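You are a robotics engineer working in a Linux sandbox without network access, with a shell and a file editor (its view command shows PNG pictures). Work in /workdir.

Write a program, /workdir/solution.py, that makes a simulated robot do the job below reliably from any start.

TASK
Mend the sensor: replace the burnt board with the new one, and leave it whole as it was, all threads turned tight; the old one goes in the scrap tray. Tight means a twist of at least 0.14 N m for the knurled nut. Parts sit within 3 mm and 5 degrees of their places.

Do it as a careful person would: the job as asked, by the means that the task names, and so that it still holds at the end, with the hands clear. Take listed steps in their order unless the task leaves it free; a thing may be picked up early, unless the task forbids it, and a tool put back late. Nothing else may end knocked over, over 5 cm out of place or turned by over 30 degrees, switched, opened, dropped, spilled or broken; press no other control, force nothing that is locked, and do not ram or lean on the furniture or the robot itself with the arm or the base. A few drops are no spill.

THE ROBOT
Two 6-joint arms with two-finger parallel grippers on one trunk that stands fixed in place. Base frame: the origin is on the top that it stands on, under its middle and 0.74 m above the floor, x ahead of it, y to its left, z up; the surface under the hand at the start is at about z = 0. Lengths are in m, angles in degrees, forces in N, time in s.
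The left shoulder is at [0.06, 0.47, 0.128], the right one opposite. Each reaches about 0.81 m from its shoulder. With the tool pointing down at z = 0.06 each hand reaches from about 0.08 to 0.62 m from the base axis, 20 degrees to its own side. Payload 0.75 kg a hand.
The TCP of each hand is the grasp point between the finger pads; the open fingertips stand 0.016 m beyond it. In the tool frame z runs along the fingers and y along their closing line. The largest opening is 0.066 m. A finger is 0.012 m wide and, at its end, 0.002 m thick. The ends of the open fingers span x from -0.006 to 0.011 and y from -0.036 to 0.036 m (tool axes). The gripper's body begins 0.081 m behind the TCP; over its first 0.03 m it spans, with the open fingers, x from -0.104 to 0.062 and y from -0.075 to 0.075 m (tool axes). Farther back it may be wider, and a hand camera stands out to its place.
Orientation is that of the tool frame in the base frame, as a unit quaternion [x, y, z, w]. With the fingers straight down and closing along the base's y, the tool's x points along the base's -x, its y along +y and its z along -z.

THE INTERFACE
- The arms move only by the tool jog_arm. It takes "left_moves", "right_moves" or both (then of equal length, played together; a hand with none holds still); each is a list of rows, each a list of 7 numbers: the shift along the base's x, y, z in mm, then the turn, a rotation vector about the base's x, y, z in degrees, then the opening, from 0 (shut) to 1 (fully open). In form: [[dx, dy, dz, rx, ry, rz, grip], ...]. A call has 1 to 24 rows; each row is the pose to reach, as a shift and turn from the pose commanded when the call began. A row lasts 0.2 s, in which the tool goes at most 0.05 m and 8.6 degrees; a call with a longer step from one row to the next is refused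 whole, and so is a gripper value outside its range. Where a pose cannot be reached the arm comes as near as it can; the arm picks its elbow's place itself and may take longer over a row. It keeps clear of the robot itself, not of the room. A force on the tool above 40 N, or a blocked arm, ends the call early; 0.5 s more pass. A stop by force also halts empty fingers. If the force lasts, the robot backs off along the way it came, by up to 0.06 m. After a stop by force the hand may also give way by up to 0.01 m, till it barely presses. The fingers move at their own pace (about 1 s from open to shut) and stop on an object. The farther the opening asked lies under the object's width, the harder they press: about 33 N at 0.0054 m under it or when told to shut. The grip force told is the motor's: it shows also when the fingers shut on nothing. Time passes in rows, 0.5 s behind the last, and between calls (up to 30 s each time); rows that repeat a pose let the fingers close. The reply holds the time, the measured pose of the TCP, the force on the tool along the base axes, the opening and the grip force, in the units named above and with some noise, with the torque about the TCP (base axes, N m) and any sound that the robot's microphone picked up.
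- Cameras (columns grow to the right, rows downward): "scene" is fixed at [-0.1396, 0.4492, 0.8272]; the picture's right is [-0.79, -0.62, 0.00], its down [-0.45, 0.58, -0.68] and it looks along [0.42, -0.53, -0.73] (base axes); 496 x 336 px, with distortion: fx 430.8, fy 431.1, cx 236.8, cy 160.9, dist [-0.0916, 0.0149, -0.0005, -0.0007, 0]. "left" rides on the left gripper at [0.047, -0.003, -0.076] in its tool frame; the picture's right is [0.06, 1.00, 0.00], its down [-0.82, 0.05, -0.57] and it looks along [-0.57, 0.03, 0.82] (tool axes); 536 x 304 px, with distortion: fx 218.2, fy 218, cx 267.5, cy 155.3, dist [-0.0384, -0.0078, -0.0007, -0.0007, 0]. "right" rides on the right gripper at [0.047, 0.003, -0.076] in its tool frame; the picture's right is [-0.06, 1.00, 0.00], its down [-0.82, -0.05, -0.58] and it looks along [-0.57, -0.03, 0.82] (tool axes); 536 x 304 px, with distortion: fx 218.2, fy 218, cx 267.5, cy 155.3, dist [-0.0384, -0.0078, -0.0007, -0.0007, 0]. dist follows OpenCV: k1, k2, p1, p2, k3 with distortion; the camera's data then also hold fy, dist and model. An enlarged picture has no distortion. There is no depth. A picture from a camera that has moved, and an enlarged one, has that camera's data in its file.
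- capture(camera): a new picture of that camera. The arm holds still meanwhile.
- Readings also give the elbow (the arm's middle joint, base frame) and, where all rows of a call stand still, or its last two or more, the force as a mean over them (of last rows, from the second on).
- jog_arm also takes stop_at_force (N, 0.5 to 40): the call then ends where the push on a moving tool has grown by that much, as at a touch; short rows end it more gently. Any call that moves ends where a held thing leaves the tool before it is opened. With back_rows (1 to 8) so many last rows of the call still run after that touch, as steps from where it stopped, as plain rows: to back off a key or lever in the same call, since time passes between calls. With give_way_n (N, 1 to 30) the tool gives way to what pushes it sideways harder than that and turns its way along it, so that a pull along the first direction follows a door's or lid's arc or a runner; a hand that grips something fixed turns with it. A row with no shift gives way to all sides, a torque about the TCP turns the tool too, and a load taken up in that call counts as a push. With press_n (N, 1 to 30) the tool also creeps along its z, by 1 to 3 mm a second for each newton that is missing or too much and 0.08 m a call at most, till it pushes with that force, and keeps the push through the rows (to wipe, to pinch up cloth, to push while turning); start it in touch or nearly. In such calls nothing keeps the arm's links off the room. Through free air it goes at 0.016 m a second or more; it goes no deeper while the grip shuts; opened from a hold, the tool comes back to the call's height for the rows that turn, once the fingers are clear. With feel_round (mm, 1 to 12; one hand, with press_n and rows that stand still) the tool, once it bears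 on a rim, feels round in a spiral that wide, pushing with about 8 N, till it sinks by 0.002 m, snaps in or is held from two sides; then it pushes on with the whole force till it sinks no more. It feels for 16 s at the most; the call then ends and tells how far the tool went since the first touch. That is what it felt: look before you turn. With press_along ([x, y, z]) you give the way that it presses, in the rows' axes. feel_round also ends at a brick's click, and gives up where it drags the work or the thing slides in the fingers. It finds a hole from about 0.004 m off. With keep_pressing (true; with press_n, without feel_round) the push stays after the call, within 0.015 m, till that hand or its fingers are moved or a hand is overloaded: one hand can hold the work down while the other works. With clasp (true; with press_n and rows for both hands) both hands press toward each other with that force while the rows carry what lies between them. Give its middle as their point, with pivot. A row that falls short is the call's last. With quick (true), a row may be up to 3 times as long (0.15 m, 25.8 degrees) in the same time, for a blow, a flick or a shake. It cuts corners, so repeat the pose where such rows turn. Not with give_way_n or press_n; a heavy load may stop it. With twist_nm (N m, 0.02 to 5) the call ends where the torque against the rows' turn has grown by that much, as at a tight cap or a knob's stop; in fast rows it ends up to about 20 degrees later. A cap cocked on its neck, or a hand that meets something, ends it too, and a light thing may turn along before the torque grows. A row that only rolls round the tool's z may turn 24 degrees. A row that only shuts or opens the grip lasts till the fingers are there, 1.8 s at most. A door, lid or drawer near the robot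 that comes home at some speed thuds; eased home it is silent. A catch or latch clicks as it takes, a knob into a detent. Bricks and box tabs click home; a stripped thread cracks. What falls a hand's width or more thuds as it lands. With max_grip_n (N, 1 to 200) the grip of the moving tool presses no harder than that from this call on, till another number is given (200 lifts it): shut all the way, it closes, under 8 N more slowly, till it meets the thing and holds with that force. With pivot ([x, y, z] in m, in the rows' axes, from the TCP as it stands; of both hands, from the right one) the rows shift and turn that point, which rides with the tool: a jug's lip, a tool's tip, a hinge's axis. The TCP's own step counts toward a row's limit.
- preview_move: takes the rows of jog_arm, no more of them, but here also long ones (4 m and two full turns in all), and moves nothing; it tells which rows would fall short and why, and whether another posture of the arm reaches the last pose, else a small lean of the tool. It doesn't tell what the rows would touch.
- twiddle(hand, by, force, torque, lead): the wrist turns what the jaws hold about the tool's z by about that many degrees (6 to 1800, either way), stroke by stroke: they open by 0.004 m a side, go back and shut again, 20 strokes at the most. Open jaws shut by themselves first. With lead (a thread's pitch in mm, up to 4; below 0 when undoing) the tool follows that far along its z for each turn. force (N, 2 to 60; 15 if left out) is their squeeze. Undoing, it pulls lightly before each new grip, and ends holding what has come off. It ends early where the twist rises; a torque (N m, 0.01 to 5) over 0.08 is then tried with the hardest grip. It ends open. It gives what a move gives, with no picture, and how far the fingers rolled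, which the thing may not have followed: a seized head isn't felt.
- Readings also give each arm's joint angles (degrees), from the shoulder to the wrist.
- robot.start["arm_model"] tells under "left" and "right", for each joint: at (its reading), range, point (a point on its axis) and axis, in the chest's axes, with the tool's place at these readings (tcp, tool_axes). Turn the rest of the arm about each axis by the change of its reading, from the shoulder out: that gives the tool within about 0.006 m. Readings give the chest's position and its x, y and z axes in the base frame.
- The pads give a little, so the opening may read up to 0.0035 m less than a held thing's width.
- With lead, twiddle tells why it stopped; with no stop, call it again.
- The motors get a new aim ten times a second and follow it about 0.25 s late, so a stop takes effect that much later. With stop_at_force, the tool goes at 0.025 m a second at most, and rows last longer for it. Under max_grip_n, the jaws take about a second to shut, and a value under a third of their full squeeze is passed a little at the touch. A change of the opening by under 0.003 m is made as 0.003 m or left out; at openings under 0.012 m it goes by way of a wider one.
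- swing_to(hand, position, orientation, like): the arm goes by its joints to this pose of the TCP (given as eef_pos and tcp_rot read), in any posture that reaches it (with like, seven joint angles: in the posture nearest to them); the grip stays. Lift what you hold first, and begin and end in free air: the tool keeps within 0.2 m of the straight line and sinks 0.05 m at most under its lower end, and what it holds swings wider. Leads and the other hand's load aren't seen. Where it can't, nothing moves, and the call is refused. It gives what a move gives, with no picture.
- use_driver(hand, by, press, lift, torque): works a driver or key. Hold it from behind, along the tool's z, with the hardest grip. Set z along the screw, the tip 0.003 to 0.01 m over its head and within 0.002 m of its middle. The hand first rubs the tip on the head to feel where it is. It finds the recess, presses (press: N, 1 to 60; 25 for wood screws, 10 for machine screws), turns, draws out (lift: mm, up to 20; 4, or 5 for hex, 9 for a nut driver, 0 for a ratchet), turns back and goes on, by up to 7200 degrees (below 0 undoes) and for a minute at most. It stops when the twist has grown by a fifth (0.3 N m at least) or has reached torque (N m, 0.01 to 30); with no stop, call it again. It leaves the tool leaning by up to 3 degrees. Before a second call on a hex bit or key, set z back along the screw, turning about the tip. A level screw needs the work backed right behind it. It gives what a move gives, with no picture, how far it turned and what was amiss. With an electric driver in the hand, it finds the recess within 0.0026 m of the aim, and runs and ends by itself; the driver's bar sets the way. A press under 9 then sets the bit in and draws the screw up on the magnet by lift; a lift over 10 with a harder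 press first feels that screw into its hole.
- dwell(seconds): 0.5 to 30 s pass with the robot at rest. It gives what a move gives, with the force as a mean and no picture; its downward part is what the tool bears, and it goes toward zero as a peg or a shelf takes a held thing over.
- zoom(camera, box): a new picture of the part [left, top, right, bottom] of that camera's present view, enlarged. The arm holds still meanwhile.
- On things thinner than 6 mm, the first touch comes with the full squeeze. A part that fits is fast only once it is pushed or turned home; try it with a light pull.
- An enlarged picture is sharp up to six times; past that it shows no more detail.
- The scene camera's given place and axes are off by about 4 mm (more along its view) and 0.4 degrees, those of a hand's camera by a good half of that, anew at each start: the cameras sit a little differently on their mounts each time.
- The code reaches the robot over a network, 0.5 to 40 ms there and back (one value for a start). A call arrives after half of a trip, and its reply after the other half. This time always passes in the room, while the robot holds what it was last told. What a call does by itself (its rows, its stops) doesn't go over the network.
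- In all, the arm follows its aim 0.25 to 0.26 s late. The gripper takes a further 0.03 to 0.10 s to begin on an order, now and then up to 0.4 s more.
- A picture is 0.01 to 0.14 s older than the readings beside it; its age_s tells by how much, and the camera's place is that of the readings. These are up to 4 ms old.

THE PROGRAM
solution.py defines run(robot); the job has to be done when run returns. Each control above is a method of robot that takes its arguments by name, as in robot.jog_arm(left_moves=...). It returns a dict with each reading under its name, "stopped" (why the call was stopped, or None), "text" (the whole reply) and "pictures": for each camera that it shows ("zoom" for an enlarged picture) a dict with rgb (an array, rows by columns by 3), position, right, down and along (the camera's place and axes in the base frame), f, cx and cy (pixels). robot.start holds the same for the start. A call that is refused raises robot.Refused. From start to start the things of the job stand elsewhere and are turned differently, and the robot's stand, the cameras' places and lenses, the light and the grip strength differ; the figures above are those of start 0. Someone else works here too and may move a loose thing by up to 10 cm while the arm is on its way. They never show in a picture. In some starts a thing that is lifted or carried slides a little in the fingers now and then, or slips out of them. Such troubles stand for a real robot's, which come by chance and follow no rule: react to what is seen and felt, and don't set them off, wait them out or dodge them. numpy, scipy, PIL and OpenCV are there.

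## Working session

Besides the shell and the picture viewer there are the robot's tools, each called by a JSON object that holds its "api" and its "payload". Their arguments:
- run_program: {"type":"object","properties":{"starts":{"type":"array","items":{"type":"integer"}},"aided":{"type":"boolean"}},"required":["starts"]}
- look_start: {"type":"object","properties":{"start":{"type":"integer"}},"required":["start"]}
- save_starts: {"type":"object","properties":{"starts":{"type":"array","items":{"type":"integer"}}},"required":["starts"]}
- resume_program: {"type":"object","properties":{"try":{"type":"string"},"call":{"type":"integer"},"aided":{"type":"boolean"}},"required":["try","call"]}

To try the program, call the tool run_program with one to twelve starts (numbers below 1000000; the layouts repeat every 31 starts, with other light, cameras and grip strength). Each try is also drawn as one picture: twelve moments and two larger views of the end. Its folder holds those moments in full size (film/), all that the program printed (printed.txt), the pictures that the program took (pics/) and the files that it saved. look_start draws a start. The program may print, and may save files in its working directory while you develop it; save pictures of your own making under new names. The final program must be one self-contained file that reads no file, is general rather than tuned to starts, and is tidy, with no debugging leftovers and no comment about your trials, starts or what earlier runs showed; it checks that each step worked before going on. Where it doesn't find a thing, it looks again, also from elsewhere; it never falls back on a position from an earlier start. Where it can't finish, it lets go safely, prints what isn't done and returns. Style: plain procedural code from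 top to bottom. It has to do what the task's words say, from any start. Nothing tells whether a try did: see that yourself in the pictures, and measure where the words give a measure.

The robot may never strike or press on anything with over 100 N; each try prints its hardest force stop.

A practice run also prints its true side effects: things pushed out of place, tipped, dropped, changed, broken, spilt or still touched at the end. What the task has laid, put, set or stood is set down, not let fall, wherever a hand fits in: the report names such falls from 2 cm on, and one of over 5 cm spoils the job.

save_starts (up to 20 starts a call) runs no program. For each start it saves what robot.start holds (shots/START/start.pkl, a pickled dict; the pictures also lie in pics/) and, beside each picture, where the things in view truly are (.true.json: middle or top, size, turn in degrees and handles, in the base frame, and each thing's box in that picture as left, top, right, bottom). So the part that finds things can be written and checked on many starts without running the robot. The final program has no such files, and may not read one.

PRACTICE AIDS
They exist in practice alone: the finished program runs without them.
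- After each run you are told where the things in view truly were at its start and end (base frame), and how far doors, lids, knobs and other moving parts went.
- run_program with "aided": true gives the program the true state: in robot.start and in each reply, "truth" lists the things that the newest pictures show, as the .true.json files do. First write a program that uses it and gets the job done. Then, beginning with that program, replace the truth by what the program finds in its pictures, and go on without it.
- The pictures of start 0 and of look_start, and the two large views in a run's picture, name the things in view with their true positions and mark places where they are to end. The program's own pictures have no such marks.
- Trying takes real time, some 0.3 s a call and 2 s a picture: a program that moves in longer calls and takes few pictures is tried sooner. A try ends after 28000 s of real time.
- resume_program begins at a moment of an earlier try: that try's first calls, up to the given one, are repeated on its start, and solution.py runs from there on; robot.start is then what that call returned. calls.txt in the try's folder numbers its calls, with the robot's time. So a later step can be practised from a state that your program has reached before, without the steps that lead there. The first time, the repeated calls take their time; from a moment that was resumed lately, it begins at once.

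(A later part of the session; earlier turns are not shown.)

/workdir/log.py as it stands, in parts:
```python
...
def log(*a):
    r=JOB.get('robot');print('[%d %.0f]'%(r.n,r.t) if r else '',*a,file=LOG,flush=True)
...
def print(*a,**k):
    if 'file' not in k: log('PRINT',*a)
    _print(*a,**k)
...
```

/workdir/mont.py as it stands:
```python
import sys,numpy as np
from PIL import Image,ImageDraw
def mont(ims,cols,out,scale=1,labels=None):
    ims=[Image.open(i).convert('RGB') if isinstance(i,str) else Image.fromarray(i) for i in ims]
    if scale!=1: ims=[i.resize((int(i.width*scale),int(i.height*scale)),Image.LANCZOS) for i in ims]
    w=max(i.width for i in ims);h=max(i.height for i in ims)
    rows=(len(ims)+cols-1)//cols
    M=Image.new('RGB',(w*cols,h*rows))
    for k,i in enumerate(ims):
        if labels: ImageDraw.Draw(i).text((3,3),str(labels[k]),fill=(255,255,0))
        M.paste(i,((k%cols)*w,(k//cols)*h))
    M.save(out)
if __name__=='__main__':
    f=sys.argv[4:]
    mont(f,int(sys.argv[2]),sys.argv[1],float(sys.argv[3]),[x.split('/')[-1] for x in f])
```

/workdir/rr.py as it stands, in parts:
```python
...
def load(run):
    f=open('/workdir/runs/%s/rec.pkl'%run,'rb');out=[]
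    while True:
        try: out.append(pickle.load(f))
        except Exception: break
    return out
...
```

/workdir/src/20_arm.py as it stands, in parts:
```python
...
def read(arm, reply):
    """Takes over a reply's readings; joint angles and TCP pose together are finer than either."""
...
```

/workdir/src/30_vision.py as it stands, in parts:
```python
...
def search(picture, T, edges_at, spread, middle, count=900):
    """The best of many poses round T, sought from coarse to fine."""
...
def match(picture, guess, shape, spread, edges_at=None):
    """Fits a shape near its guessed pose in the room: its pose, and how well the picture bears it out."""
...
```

```bash
cd /workdir && python3 - <<'EOF'
from lib import *
st=pickle.load(open(glob.glob('shots/*/start.pkl')[0],'rb'))
m=st['arm_model']['right']
for k in ('at','range','point','axis'): print(k,np.array(m[k]).round(3).tolist())
print(m['tcp'],m['tool_axes'])
EOF
grep -n "PRINT\|STEP" runs/040_start631/log.txt | tail -8; grep -B12 "PRINT Try" runs/040_start631/log.txt | cut -c1-170; grep -B8 "did not get" runs/040_start641/log.txt | cut -c1-170;  sed -n 1,30p runs/040_start643/log.txt | cut -c1-170
```

```text
at [51.35, 13.38, 0.0, 71.84, 0.0, 95.71, 51.13]
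range [[-175.0, 175.0], [-104.0, 70.0], [0.0, 0.0], [2.0, 178.0], [-175.0, 175.0], [-105.0, 126.0], [-175.0, 175.0]]
point [[0.06, -0.47, -0.048], [0.06, -0.47, 0.0], [0.06, -0.47, 0.0], [0.14, -0.37, 0.278], [0.264, -0.215, 0.295], [0.326, -0.137, 0.303], [0.325, -0.138, 0.198]]
axis [[0.0, 0.0, 1.0], [-0.781, 0.625, 0.0], [0.0, 0.0, 0.0], [-0.781, 0.625, 0.0], [0.622, 0.778, 0.083], [-0.781, 0.625, 0.0], [-0.01, -0.013, -1.0]]
[0.3243, -0.1396, 0.1034] [[-1.0, -0.0029, 0.0095], [-0.003, 0.9999, -0.0127], [-0.0095, -0.0128, -0.9999]]
362:[508 601] STEP 11 advance gel carrier sensor
391:[537 627] STEP 12 advance bezel sensor
420:[571 658] STEP 13 fasten near nut
530:[727 838] STEP 14 fasten far nut
541:[742 851] PRINT Trying again: the fingers did not get the far nut
558:[760 868] PRINT Trying again: the fingers did not get the far nut
670:[920 1057] STEP 15 fasten near nut
702:[956 1088] PRINT The sensor is mended, both nuts are tight and the burnt board is in the scrap tray.
[727 838]  seated near nut True 67.8
[727 838] STEP 14 fasten far nut
[730 841]    rec 0.81 n703 (0.2 0.3 -0.3 0.1 0.0 0.2) tilt 0.1
[732 842]    rec 0.82 n698 (-0.2 -0.0 0.3 0.2 0.4 -0.0) tilt 0.4
[732 842]  located right sensor (149.2 -36.6 0.0 66.5) [(154, -38, 0, -113.0, 0)] {'near nut': np.float64(67.8)} 6
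[735 844]    rec 0.96 n96 (-0.0 -0.2 -0.5 -0.0 0.8 0.0) tilt 0.8
[737 846]    rec 0.94 n94 (-0.7 -0.2 1.2 -0.1 0.4 0.0) tilt 0.4
[737 846]  located right far nut (140.1 -157.9 0.7 -104.6) [(169, -3, 67, -161.0, 0), (146, -159, 0, -157.0, 0)]  6
[737 846]   down (139.3 -160.8 21.7) open 42
[739 848]   settle True (0.4 0.1 3.2 -0.1 -0.0 0.3)
[740 849]   go z6 (0.1 -0.3 -0.1 -0.1 0.0 0.2) F(1.1 1.0 4.2) Tz0.01 w41.6 
[740 849]   settle True (0.1 -0.3 -0.1 -0.1 0.0 0.2)
[742 851] PRINT Trying again: the fingers did not get the far nut
--
[751 860]    rec 0.86 n561 (0.8 -0.0 0.1 0.1 -0.5 -0.1) tilt 0.5
[751 860]    rec 0.25 n95 (-0.0 -0.0 -3.5 -0.0 -0.0 0.0) tilt 0.5
[751 860]    rec 0.30 n95 (-2.1 0.6 -1.0 -0.0 -0.0 0.0) tilt 0.5
[751 860]  watch far nut False 0.0 (149.3 -36.5 -0.4 66.4) [(154, -38, 0, -113.0, 0)] [67, 0]
[751 860]  located right sensor (149.3 -36.5 -0.4 66.4) [(154, -38, 0, -113.0, 0)] {'near nut': np.float64(67.8)} 6
[754 862]    rec 0.92 n97 (-7.3 0.5 0.3 -0.1 1.0 0.0) tilt 1.0
[756 864]    rec 0.91 n94 (-0.4 -0.3 0.8 -0.1 0.2 0.0) tilt 0.2
[756 864]  located right far nut (142.2 -150.8 1.1 -104.6) [(169, -3, 67, -161.0, 0), (148, -152, 0, -147.0, 0)]  6
[756 864]   down (141.4 -153.7 22.1) open 29
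[757 865]   settle True (-0.2 0.8 3.6 0.2 0.1 0.3)
[758 866]   go z6 (-0.5 -0.2 0.9 -0.1 0.2 0.4) F(-0.4 1.9 3.3) Tz-0.02 w28.8 
[758 866]   settle True (-0.5 -0.2 0.9 -0.1 0.2 0.4)
[760 868] PRINT Trying again: the fingers did not get the far nut
[795 918]  located left sensor (180.3 32.3 0.2 42.8) [(180, 37, 0, -138.0, 0)] {'near nut': np.float64(68.9)} 6
[798 922]    rec 0.85 n97 (0.2 -0.8 1.3 0.1 0.2 0.0) tilt 0.2
[800 923]    rec 0.68 n93 (0.4 0.4 0.3 0.0 -0.0 0.0) tilt 0.1
[800 923]  located left far nut (280.3 90.8 1.5 120.2) [(208, 63, 67, 103.0, 0), (279, 95, 0, -148.0, 0)]  6
[800 923]   down (278.8 93.4 22.5) open 42
[801 925]   settle True (0.6 -0.7 2.0 0.1 0.1 0.3)
[802 926]   go z7 (0.5 0.5 0.4 0.2 -0.1 0.1) F(0.7 -0.5 2.4) Tz0.04 w41.4 
[802 926]   settle True (0.5 0.5 0.4 0.2 -0.1 0.1)
[804 928] PRINT Trying again: the fingers did not get the far nut
[0 0] STEP 0 get_bearings sensor
[5 12]  mount True
[16 24]  mount True
[23 29]    cand [('0.44', '(352.7 50.3)')]
[23 29]    cand [('0.32', '(352.7 49.5)')]
[23 29]    cand [('0.32', '(354.0 50.0)')]
[23 29]    cand [('0.45', '(300.6 472.5)'), ('0.39', '(328.3 458.1)'), ('0.36', '(339.8 440.7)')]
[23 29]    cand [('0.82', '(323.3 233.3)'), ('0.35', '(413.2 447.2)'), ('0.35', '(417.8 477.4)'), ('0.33', '(323.1 466.8)')]
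[23 29]    cand [('0.83', '(324.2 232.2)'), ('0.38', '(343.7 468.1)'), ('0.36', '(311.8 468.8)'), ('0.34', '(287.1 421.1)')]
[23 29]    cand [('0.50', '(314.9 231.5)'), ('0.40', '(319.2 251.4)'), ('0.37', '(310.8 208.6)')]
[23 29]    cand [('0.75', '(319.0 231.1)')]
[23 29]    cand [('0.77', '(307.8 -265.9)')]
[23 29]    cand [('0.85', '(323.3 -288.5)')]
[23 29]    cand [('0.84', '(323.5 -289.1)')]
[23 29]    cand [('0.64', '(327.6 -285.3)')]
[23 29] PRINT Trying again: the sensor is not to be seen
[46 68]    cand [('0.77', '(355.2 52.4)'), ('0.31', '(352.7 37.3)')]
[46 68]    cand [('0.71', '(355.5 51.7)'), ('0.55', '(355.5 51.7)'), ('0.54', '(355.5 51.7)')]
[46 68]    cand [('0.61', '(355.6 51.2)')]
[46 68]    cand [('0.49', '(352.0 51.4)')]
[46 68]    cand [('0.71', '(353.4 51.3)'), ('0.53', '(353.4 51.6)'), ('0.48', '(352.5 35.0)')]
[46 68]    cand [('0.47', '(299.2 482.9)'), ('0.38', '(338.7 446.1)'), ('0.36', '(298.6 446.5)'), ('0.33', '(310.2 414.3)')]
[46 68]    cand [('0.84', '(326.3 235.0)')]
[46 68]    cand [('0.81', '(328.6 234.5)'), ('0.45', '(314.4 482.0)'), ('0.43', '(330.5 474.5)'), ('0.36', '(342.9 442.9)')]
[46 68]    cand [('0.84', '(315.7 234.3)')]
[46 68]    cand [('0.80', '(318.8 233.4)')]
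[46 68]    cand [('0.61', '(317.2 237.7)')]
[46 68]    cand [('0.84', '(311.1 -272.8)')]
[46 68]    cand [('0.70', '(314.0 -275.5)')]
[46 68]    cand [('0.86', '(324.8 -288.7)')]
```

```bash
cd /workdir && python3 - <<'EOF'
import glob,re,numpy as np
tab=[];stud=[];gr=[]
for f in sorted(glob.glob('runs/0[34]*/log.txt')):
    if int(f[5:8])<35: continue
    L=open(f).read().split('\n')
    for i,l in enumerate(L):
        m=re.search(r'shut \w+ nut \(([-\d. ]+)\).* w([\d.]+)',l)
        if m:
            z=float(m[1].split()[2]);(tab if z<40 else stud).append(float(m[2]))
            if z<40:
                for k in L[i:i+8]:
                    g=re.search(r'grasp True \(([-\d. ]+)\)',k)
                    if g: gr.append([float(m[2]),z]+list(map(float,g[1].split())));break
np.set_printoptions(precision=1,suppress=True,linewidth=200)
print(len(tab),np.percentile(tab,[0,5,25,50,75,95,100]));print(len(stud),np.percentile(stud,[0,5,25,50,75,95,100]))
g=np.array(gr);print(np.percentile(g,[0,5,50,95,100],axis=0));print(np.corrcoef(g.T)[0].round(2))
print(g[np.argsort(g[:,0])][::5])
EOF
grep -n "3, 0, thing\|along, 0" old/*/60_job.py | head; python3 t11.py 040_start631 737 743 756 761; cat t11.py
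```

```text
86 [17.  17.3 17.5 17.8 18.1 18.7 18.9]
1573 [17.3 17.5 17.8 18.5 18.7 18.9 18.9]
[[ 17.   18.9  -6.6  -0.5 -22.8  -0.6  -1.6  -1. ]
 [ 17.3  19.4  -5.7  -0.4 -22.3  -0.3   0.   -0.5]
 [ 17.8  21.2  -3.8   0.  -21.1   0.    1.    0. ]
 [ 18.7  22.4  -2.3   0.4 -19.8   0.5   1.8   0.4]
 [ 18.9  23.4  -1.7   0.5 -18.6   1.    2.7   0.7]]
[ 1.   0.1  0.3 -0.2 -0.  -0.1  0.1  0. ]
[[ 17.   22.4  -5.5   0.1 -22.3   0.    1.2  -0.3]
 [ 17.4  20.7  -2.8  -0.2 -20.8  -0.2   1.5   0.1]
 [ 17.5  20.9  -6.   -0.  -21.9  -0.1   0.3  -0.5]
 [ 17.5  21.   -2.8  -0.1 -20.7   0.2   0.8  -0.1]
 [ 17.5  19.4  -5.8   0.3 -19.2   1.    2.7  -0.1]
 [ 17.5  21.5  -3.   -0.  -21.    0.2   1.1   0.1]
 [ 17.5  20.6  -5.    0.1 -20.1   0.3  -0.3   0.7]
 [ 17.6  23.4  -3.3   0.1 -21.3  -0.2   1.3  -0. ]
 [ 17.7  19.4  -2.4  -0.1 -20.2  -0.1   0.    0.2]
 [ 17.8  22.   -3.9   0.1 -21.6   0.1   1.5   0.1]
 [ 17.8  22.4  -4.6  -0.3 -22.3   0.3   0.3   0.6]
 [ 17.9  20.1  -4.4   0.5 -20.6  -0.    1.4  -0.3]
 [ 18.   21.7  -3.6  -0.3 -21.7  -0.    0.7  -0.2]
 [ 18.1  21.4  -3.2   0.1 -20.7   0.3   1.3  -0.1]
 [ 18.2  20.6  -3.8  -0.4 -20.9  -0.1   0.7  -0.3]
 [ 18.3  21.5  -3.9   0.3 -21.3   0.3   1.3  -0.2]
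 [ 18.7  21.9  -3.3   0.2 -21.1  -0.3   0.8   0.2]]
old/src_016/60_job.py:37:    come_down(arm, hand_at(P, 0 if name in NUTS else 3, 0, thing["depth"]), min(OPENING, 2 * thing["half"][1] + 22))
old/src_021/60_job.py:37:    come_down(arm, hand_at(P, 0 if name in NUTS else 3, 0, thing["depth"]), min(OPENING, 2 * thing["half"][1] + 22))
old/src_022/60_job.py:39:    come_down(arm, hand_at(P, 0 if name in NUTS else 3, 0, thing["depth"]), min(OPENING, 2 * thing["half"][1] + 22))
old/src_035/60_job.py:43:            goal = hand_at(P @ flat(0, 0, 0, yaw_of(radial(arm, P)) - yaw_of(P) + turn), 3, 0, thing["depth"])
old/src_035/60_job.py:45:            goal = hand_at(facing(arm, P), along, 0, thing["depth"])
old/src_036/60_job.py:43:            goal = hand_at(P @ flat(0, 0, 0, yaw_of(radial(arm, P)) - yaw_of(P) + turn), 3, 0, thing["depth"])
old/src_036/60_job.py:45:            goal = hand_at(facing(arm, P), along, 0, thing["depth"])
old/src_037/60_job.py:43:            goal = hand_at(P @ flat(0, 0, 0, yaw_of(radial(arm, P)) - yaw_of(P) + turn), 3, 0, thing["depth"])
old/src_037/60_job.py:45:            goal = hand_at(facing(arm, P), along, 0, thing["depth"])
from lib import *
import sys
run=sys.argv[1];R=rr.load(run)
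ks=[int(a) for a in sys.argv[2:]]
mont([rr.pic(R[k][2])['rgb'] for k in ks],3,'m.png',0.9,ks)Traceback (most recent call last):
  File "/workdir/t11.py", line 5, in <module>
    mont([rr.pic(R[k][2])['rgb'] for k in ks],3,'m.png',0.9,ks)
          ~~~~~~^^^^^^^^^
  File "/workdir/rr.py", line 10, in pic
    p=dict(list(rep['pictures'].values())[0]);p['rgb']=cv2.imdecode(p['rgb'],1);return p
           ~~~~~~~~~~~~~~~~~~~~~~~~~~~~~~^^^
IndexError: list index out of range
```

```bash
cd /workdir && python3 t11.py 040_start626 783 785 806 808 810 820 899 902 908
```

```text
(no output)
```

View /workdir/m.png

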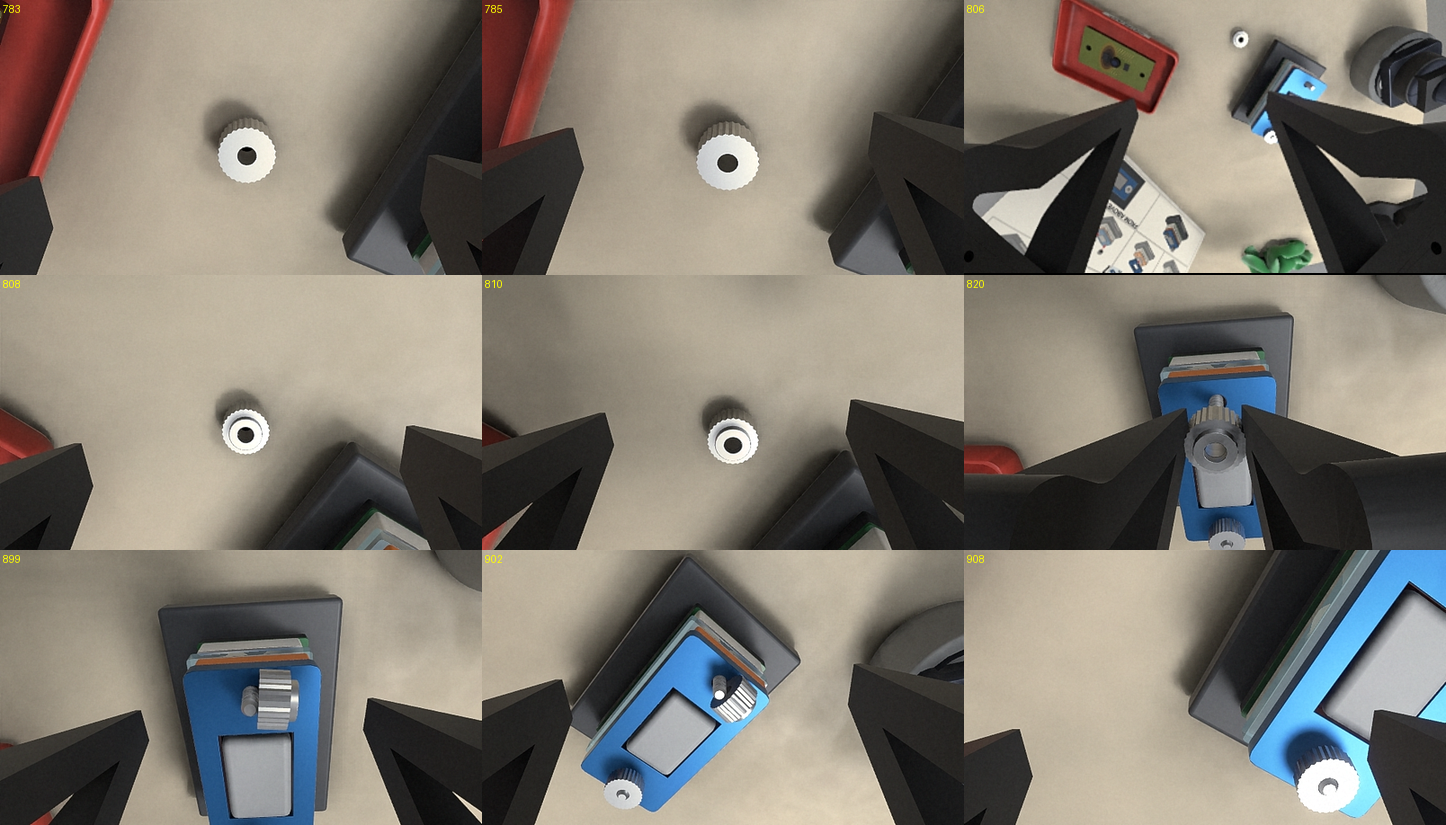

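```bash
cd /workdir && python3 - <<'EOF'
import glob,re
for f in sorted(glob.glob('runs/0[2-4]*/log.txt')):
    L=open(f).read().split('\n');step='';n=0;ts=0
    for l in L:
        if 'STEP' in l: step=l.split()[3]
        m=re.match(r'\[\d+ (\d+)\]   shut',l)
        if m: ts=int(m[1])
        m=re.match(r'\[\d+ (\d+)\] PRINT.*the (.*) slipped',l)
        if m: print(f[5:-8],'step',step,m[2],'t',m[1],'after shut',int(m[1])-ts)
EOF
python3 - <<'EOF'
import glob,re,numpy as np
# slides: measured grasp against the nominal one
for f in sorted(glob.glob('/workdir/runs/0[34]*/log.txt')):
    if int(f.split('/')[3][:3])<36: continue
    L=open(f).read().split('\n');out=[];step=''
    for i,l in enumerate(L):
        if 'STEP' in l: step=l.split()[3]
        if 'grasp True' in l:
            m=re.search(r'rec [\d.]+ n\d+ \(([-\d. ]+)\)',L[i-1]);v=np.array(list(map(float,m[1].split())))
            if abs(v[0])>4 or abs(v[2])>2.5 or abs(v[4])>4: out.append((step,v[[0,2,4]].tolist()))
    if out: print(f.split('/')[3],'slip' if any('slipped' in l for l in L) else '',out)
EOF
ls runs/040_start626/*.pkl
```

```text
021_start1 step 3 bezel t 330 after shut 3
021_start13 step 8 new board t 771 after shut 3
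021_start13 step 12 bezel t 994 after shut 3
021_start23 step 4 gel carrier t 596 after shut 6
021_start26 step 11 gel carrier t 644 after shut 3
021_start7 step 4 gel carrier t 461 after shut 4
022_start0 step 4 gel carrier t 356 after shut 3
022_start29 step 11 gel carrier t 583 after shut 2
022_start9 step 7 burnt board t 433 after shut 6
026_start17 step  window t 433 after shut 8
035_start7 step 4 gel carrier t 406 after shut 2
035_start9 step 10 window t 627 after shut 2
036_start21 step 11 gel carrier t 709 after shut 3
036_start27 step 7 burnt board t 488 after shut 4
036_start28 step 10 window t 598 after shut 3
036_start7 step 12 bezel t 742 after shut 4
037_start312 step 3 bezel t 340 after shut 4
037_start323 step 11 gel carrier t 682 after shut 2
037_start327 step 12 bezel t 658 after shut 4
040_start626 step 10 window t 599 after shut 2
040_start626 step 14 far nut t 908 after shut 3
040_start630 step 12 bezel t 655 after shut 3
040_start632 step 3 bezel t 375 after shut 9
040_start641 step 12 bezel t 682 after shut 3
036_start1  [('14', [1.2, 2.8, 2.9]), ('14', [0.4, 2.0, 4.2]), ('14', [-2.1, -0.5, 6.2])]
036_start10  [('5', [1.1, 3.6, -0.2])]
036_start19  [('9', [0.2, -2.9, -4.2])]
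036_start21 slip [('6', [1.5, 3.2, 0.3]), ('8', [0.6, -1.8, -4.4]), ('11', [0.3, -2.5, -4.6])]
036_start24  [('2', [-0.8, -2.9, 0.6])]
036_start30  [('9', [0.7, -3.3, -2.2])]
037_start310  [('12', [0.6, -2.8, -3.2])]
037_start312 slip [('2', [0.9, -2.7, 1.8])]
037_start313  [('6', [1.7, -4.8, -6.1]), ('7', [-0.0, 3.0, -0.7])]
037_start314  [('4', [-0.5, 2.8, -0.3]), ('7', [0.9, 4.3, -0.4])]
037_start326  [('13', [1.7, 2.0, -15.4])]
037_start327 slip [('6', [0.6, -2.7, -2.0]), ('11', [0.7, -2.6, -4.8])]
037_start336  [('8', [-0.7, 1.6, 8.9])]
037_start339  [('9', [-8.8, -8.6, 33.2])]
040_start626 slip [('4', [0.7, -1.6, -4.8]), ('8', [0.1, -2.8, -3.4]), ('9', [0.9, -5.8, -2.3]), ('14', [-0.2, -3.4, -10.5])]
040_start628  [('14', [-0.7, 1.1, 4.5])]
040_start641 slip [('10', [-0.1, -4.1, -2.3])]
runs/040_start626/job0_0.pkl
runs/040_start626/job10_486.pkl
runs/040_start626/job11_541.pkl
runs/040_start626/job12_574.pkl
runs/040_start626/job13_611.pkl
runs/040_start626/job14_775.pkl
runs/040_start626/job1_51.pkl
runs/040_start626/job2_160.pkl
runs/040_start626/job3_264.pkl
runs/040_start626/job4_289.pkl
runs/040_start626/job5_311.pkl
runs/040_start626/job6_335.pkl
runs/040_start626/job7_360.pkl
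runs/040_start626/job8_390.pkl
runs/040_start626/job9_448.pkl
runs/040_start626/rec.pkl
```

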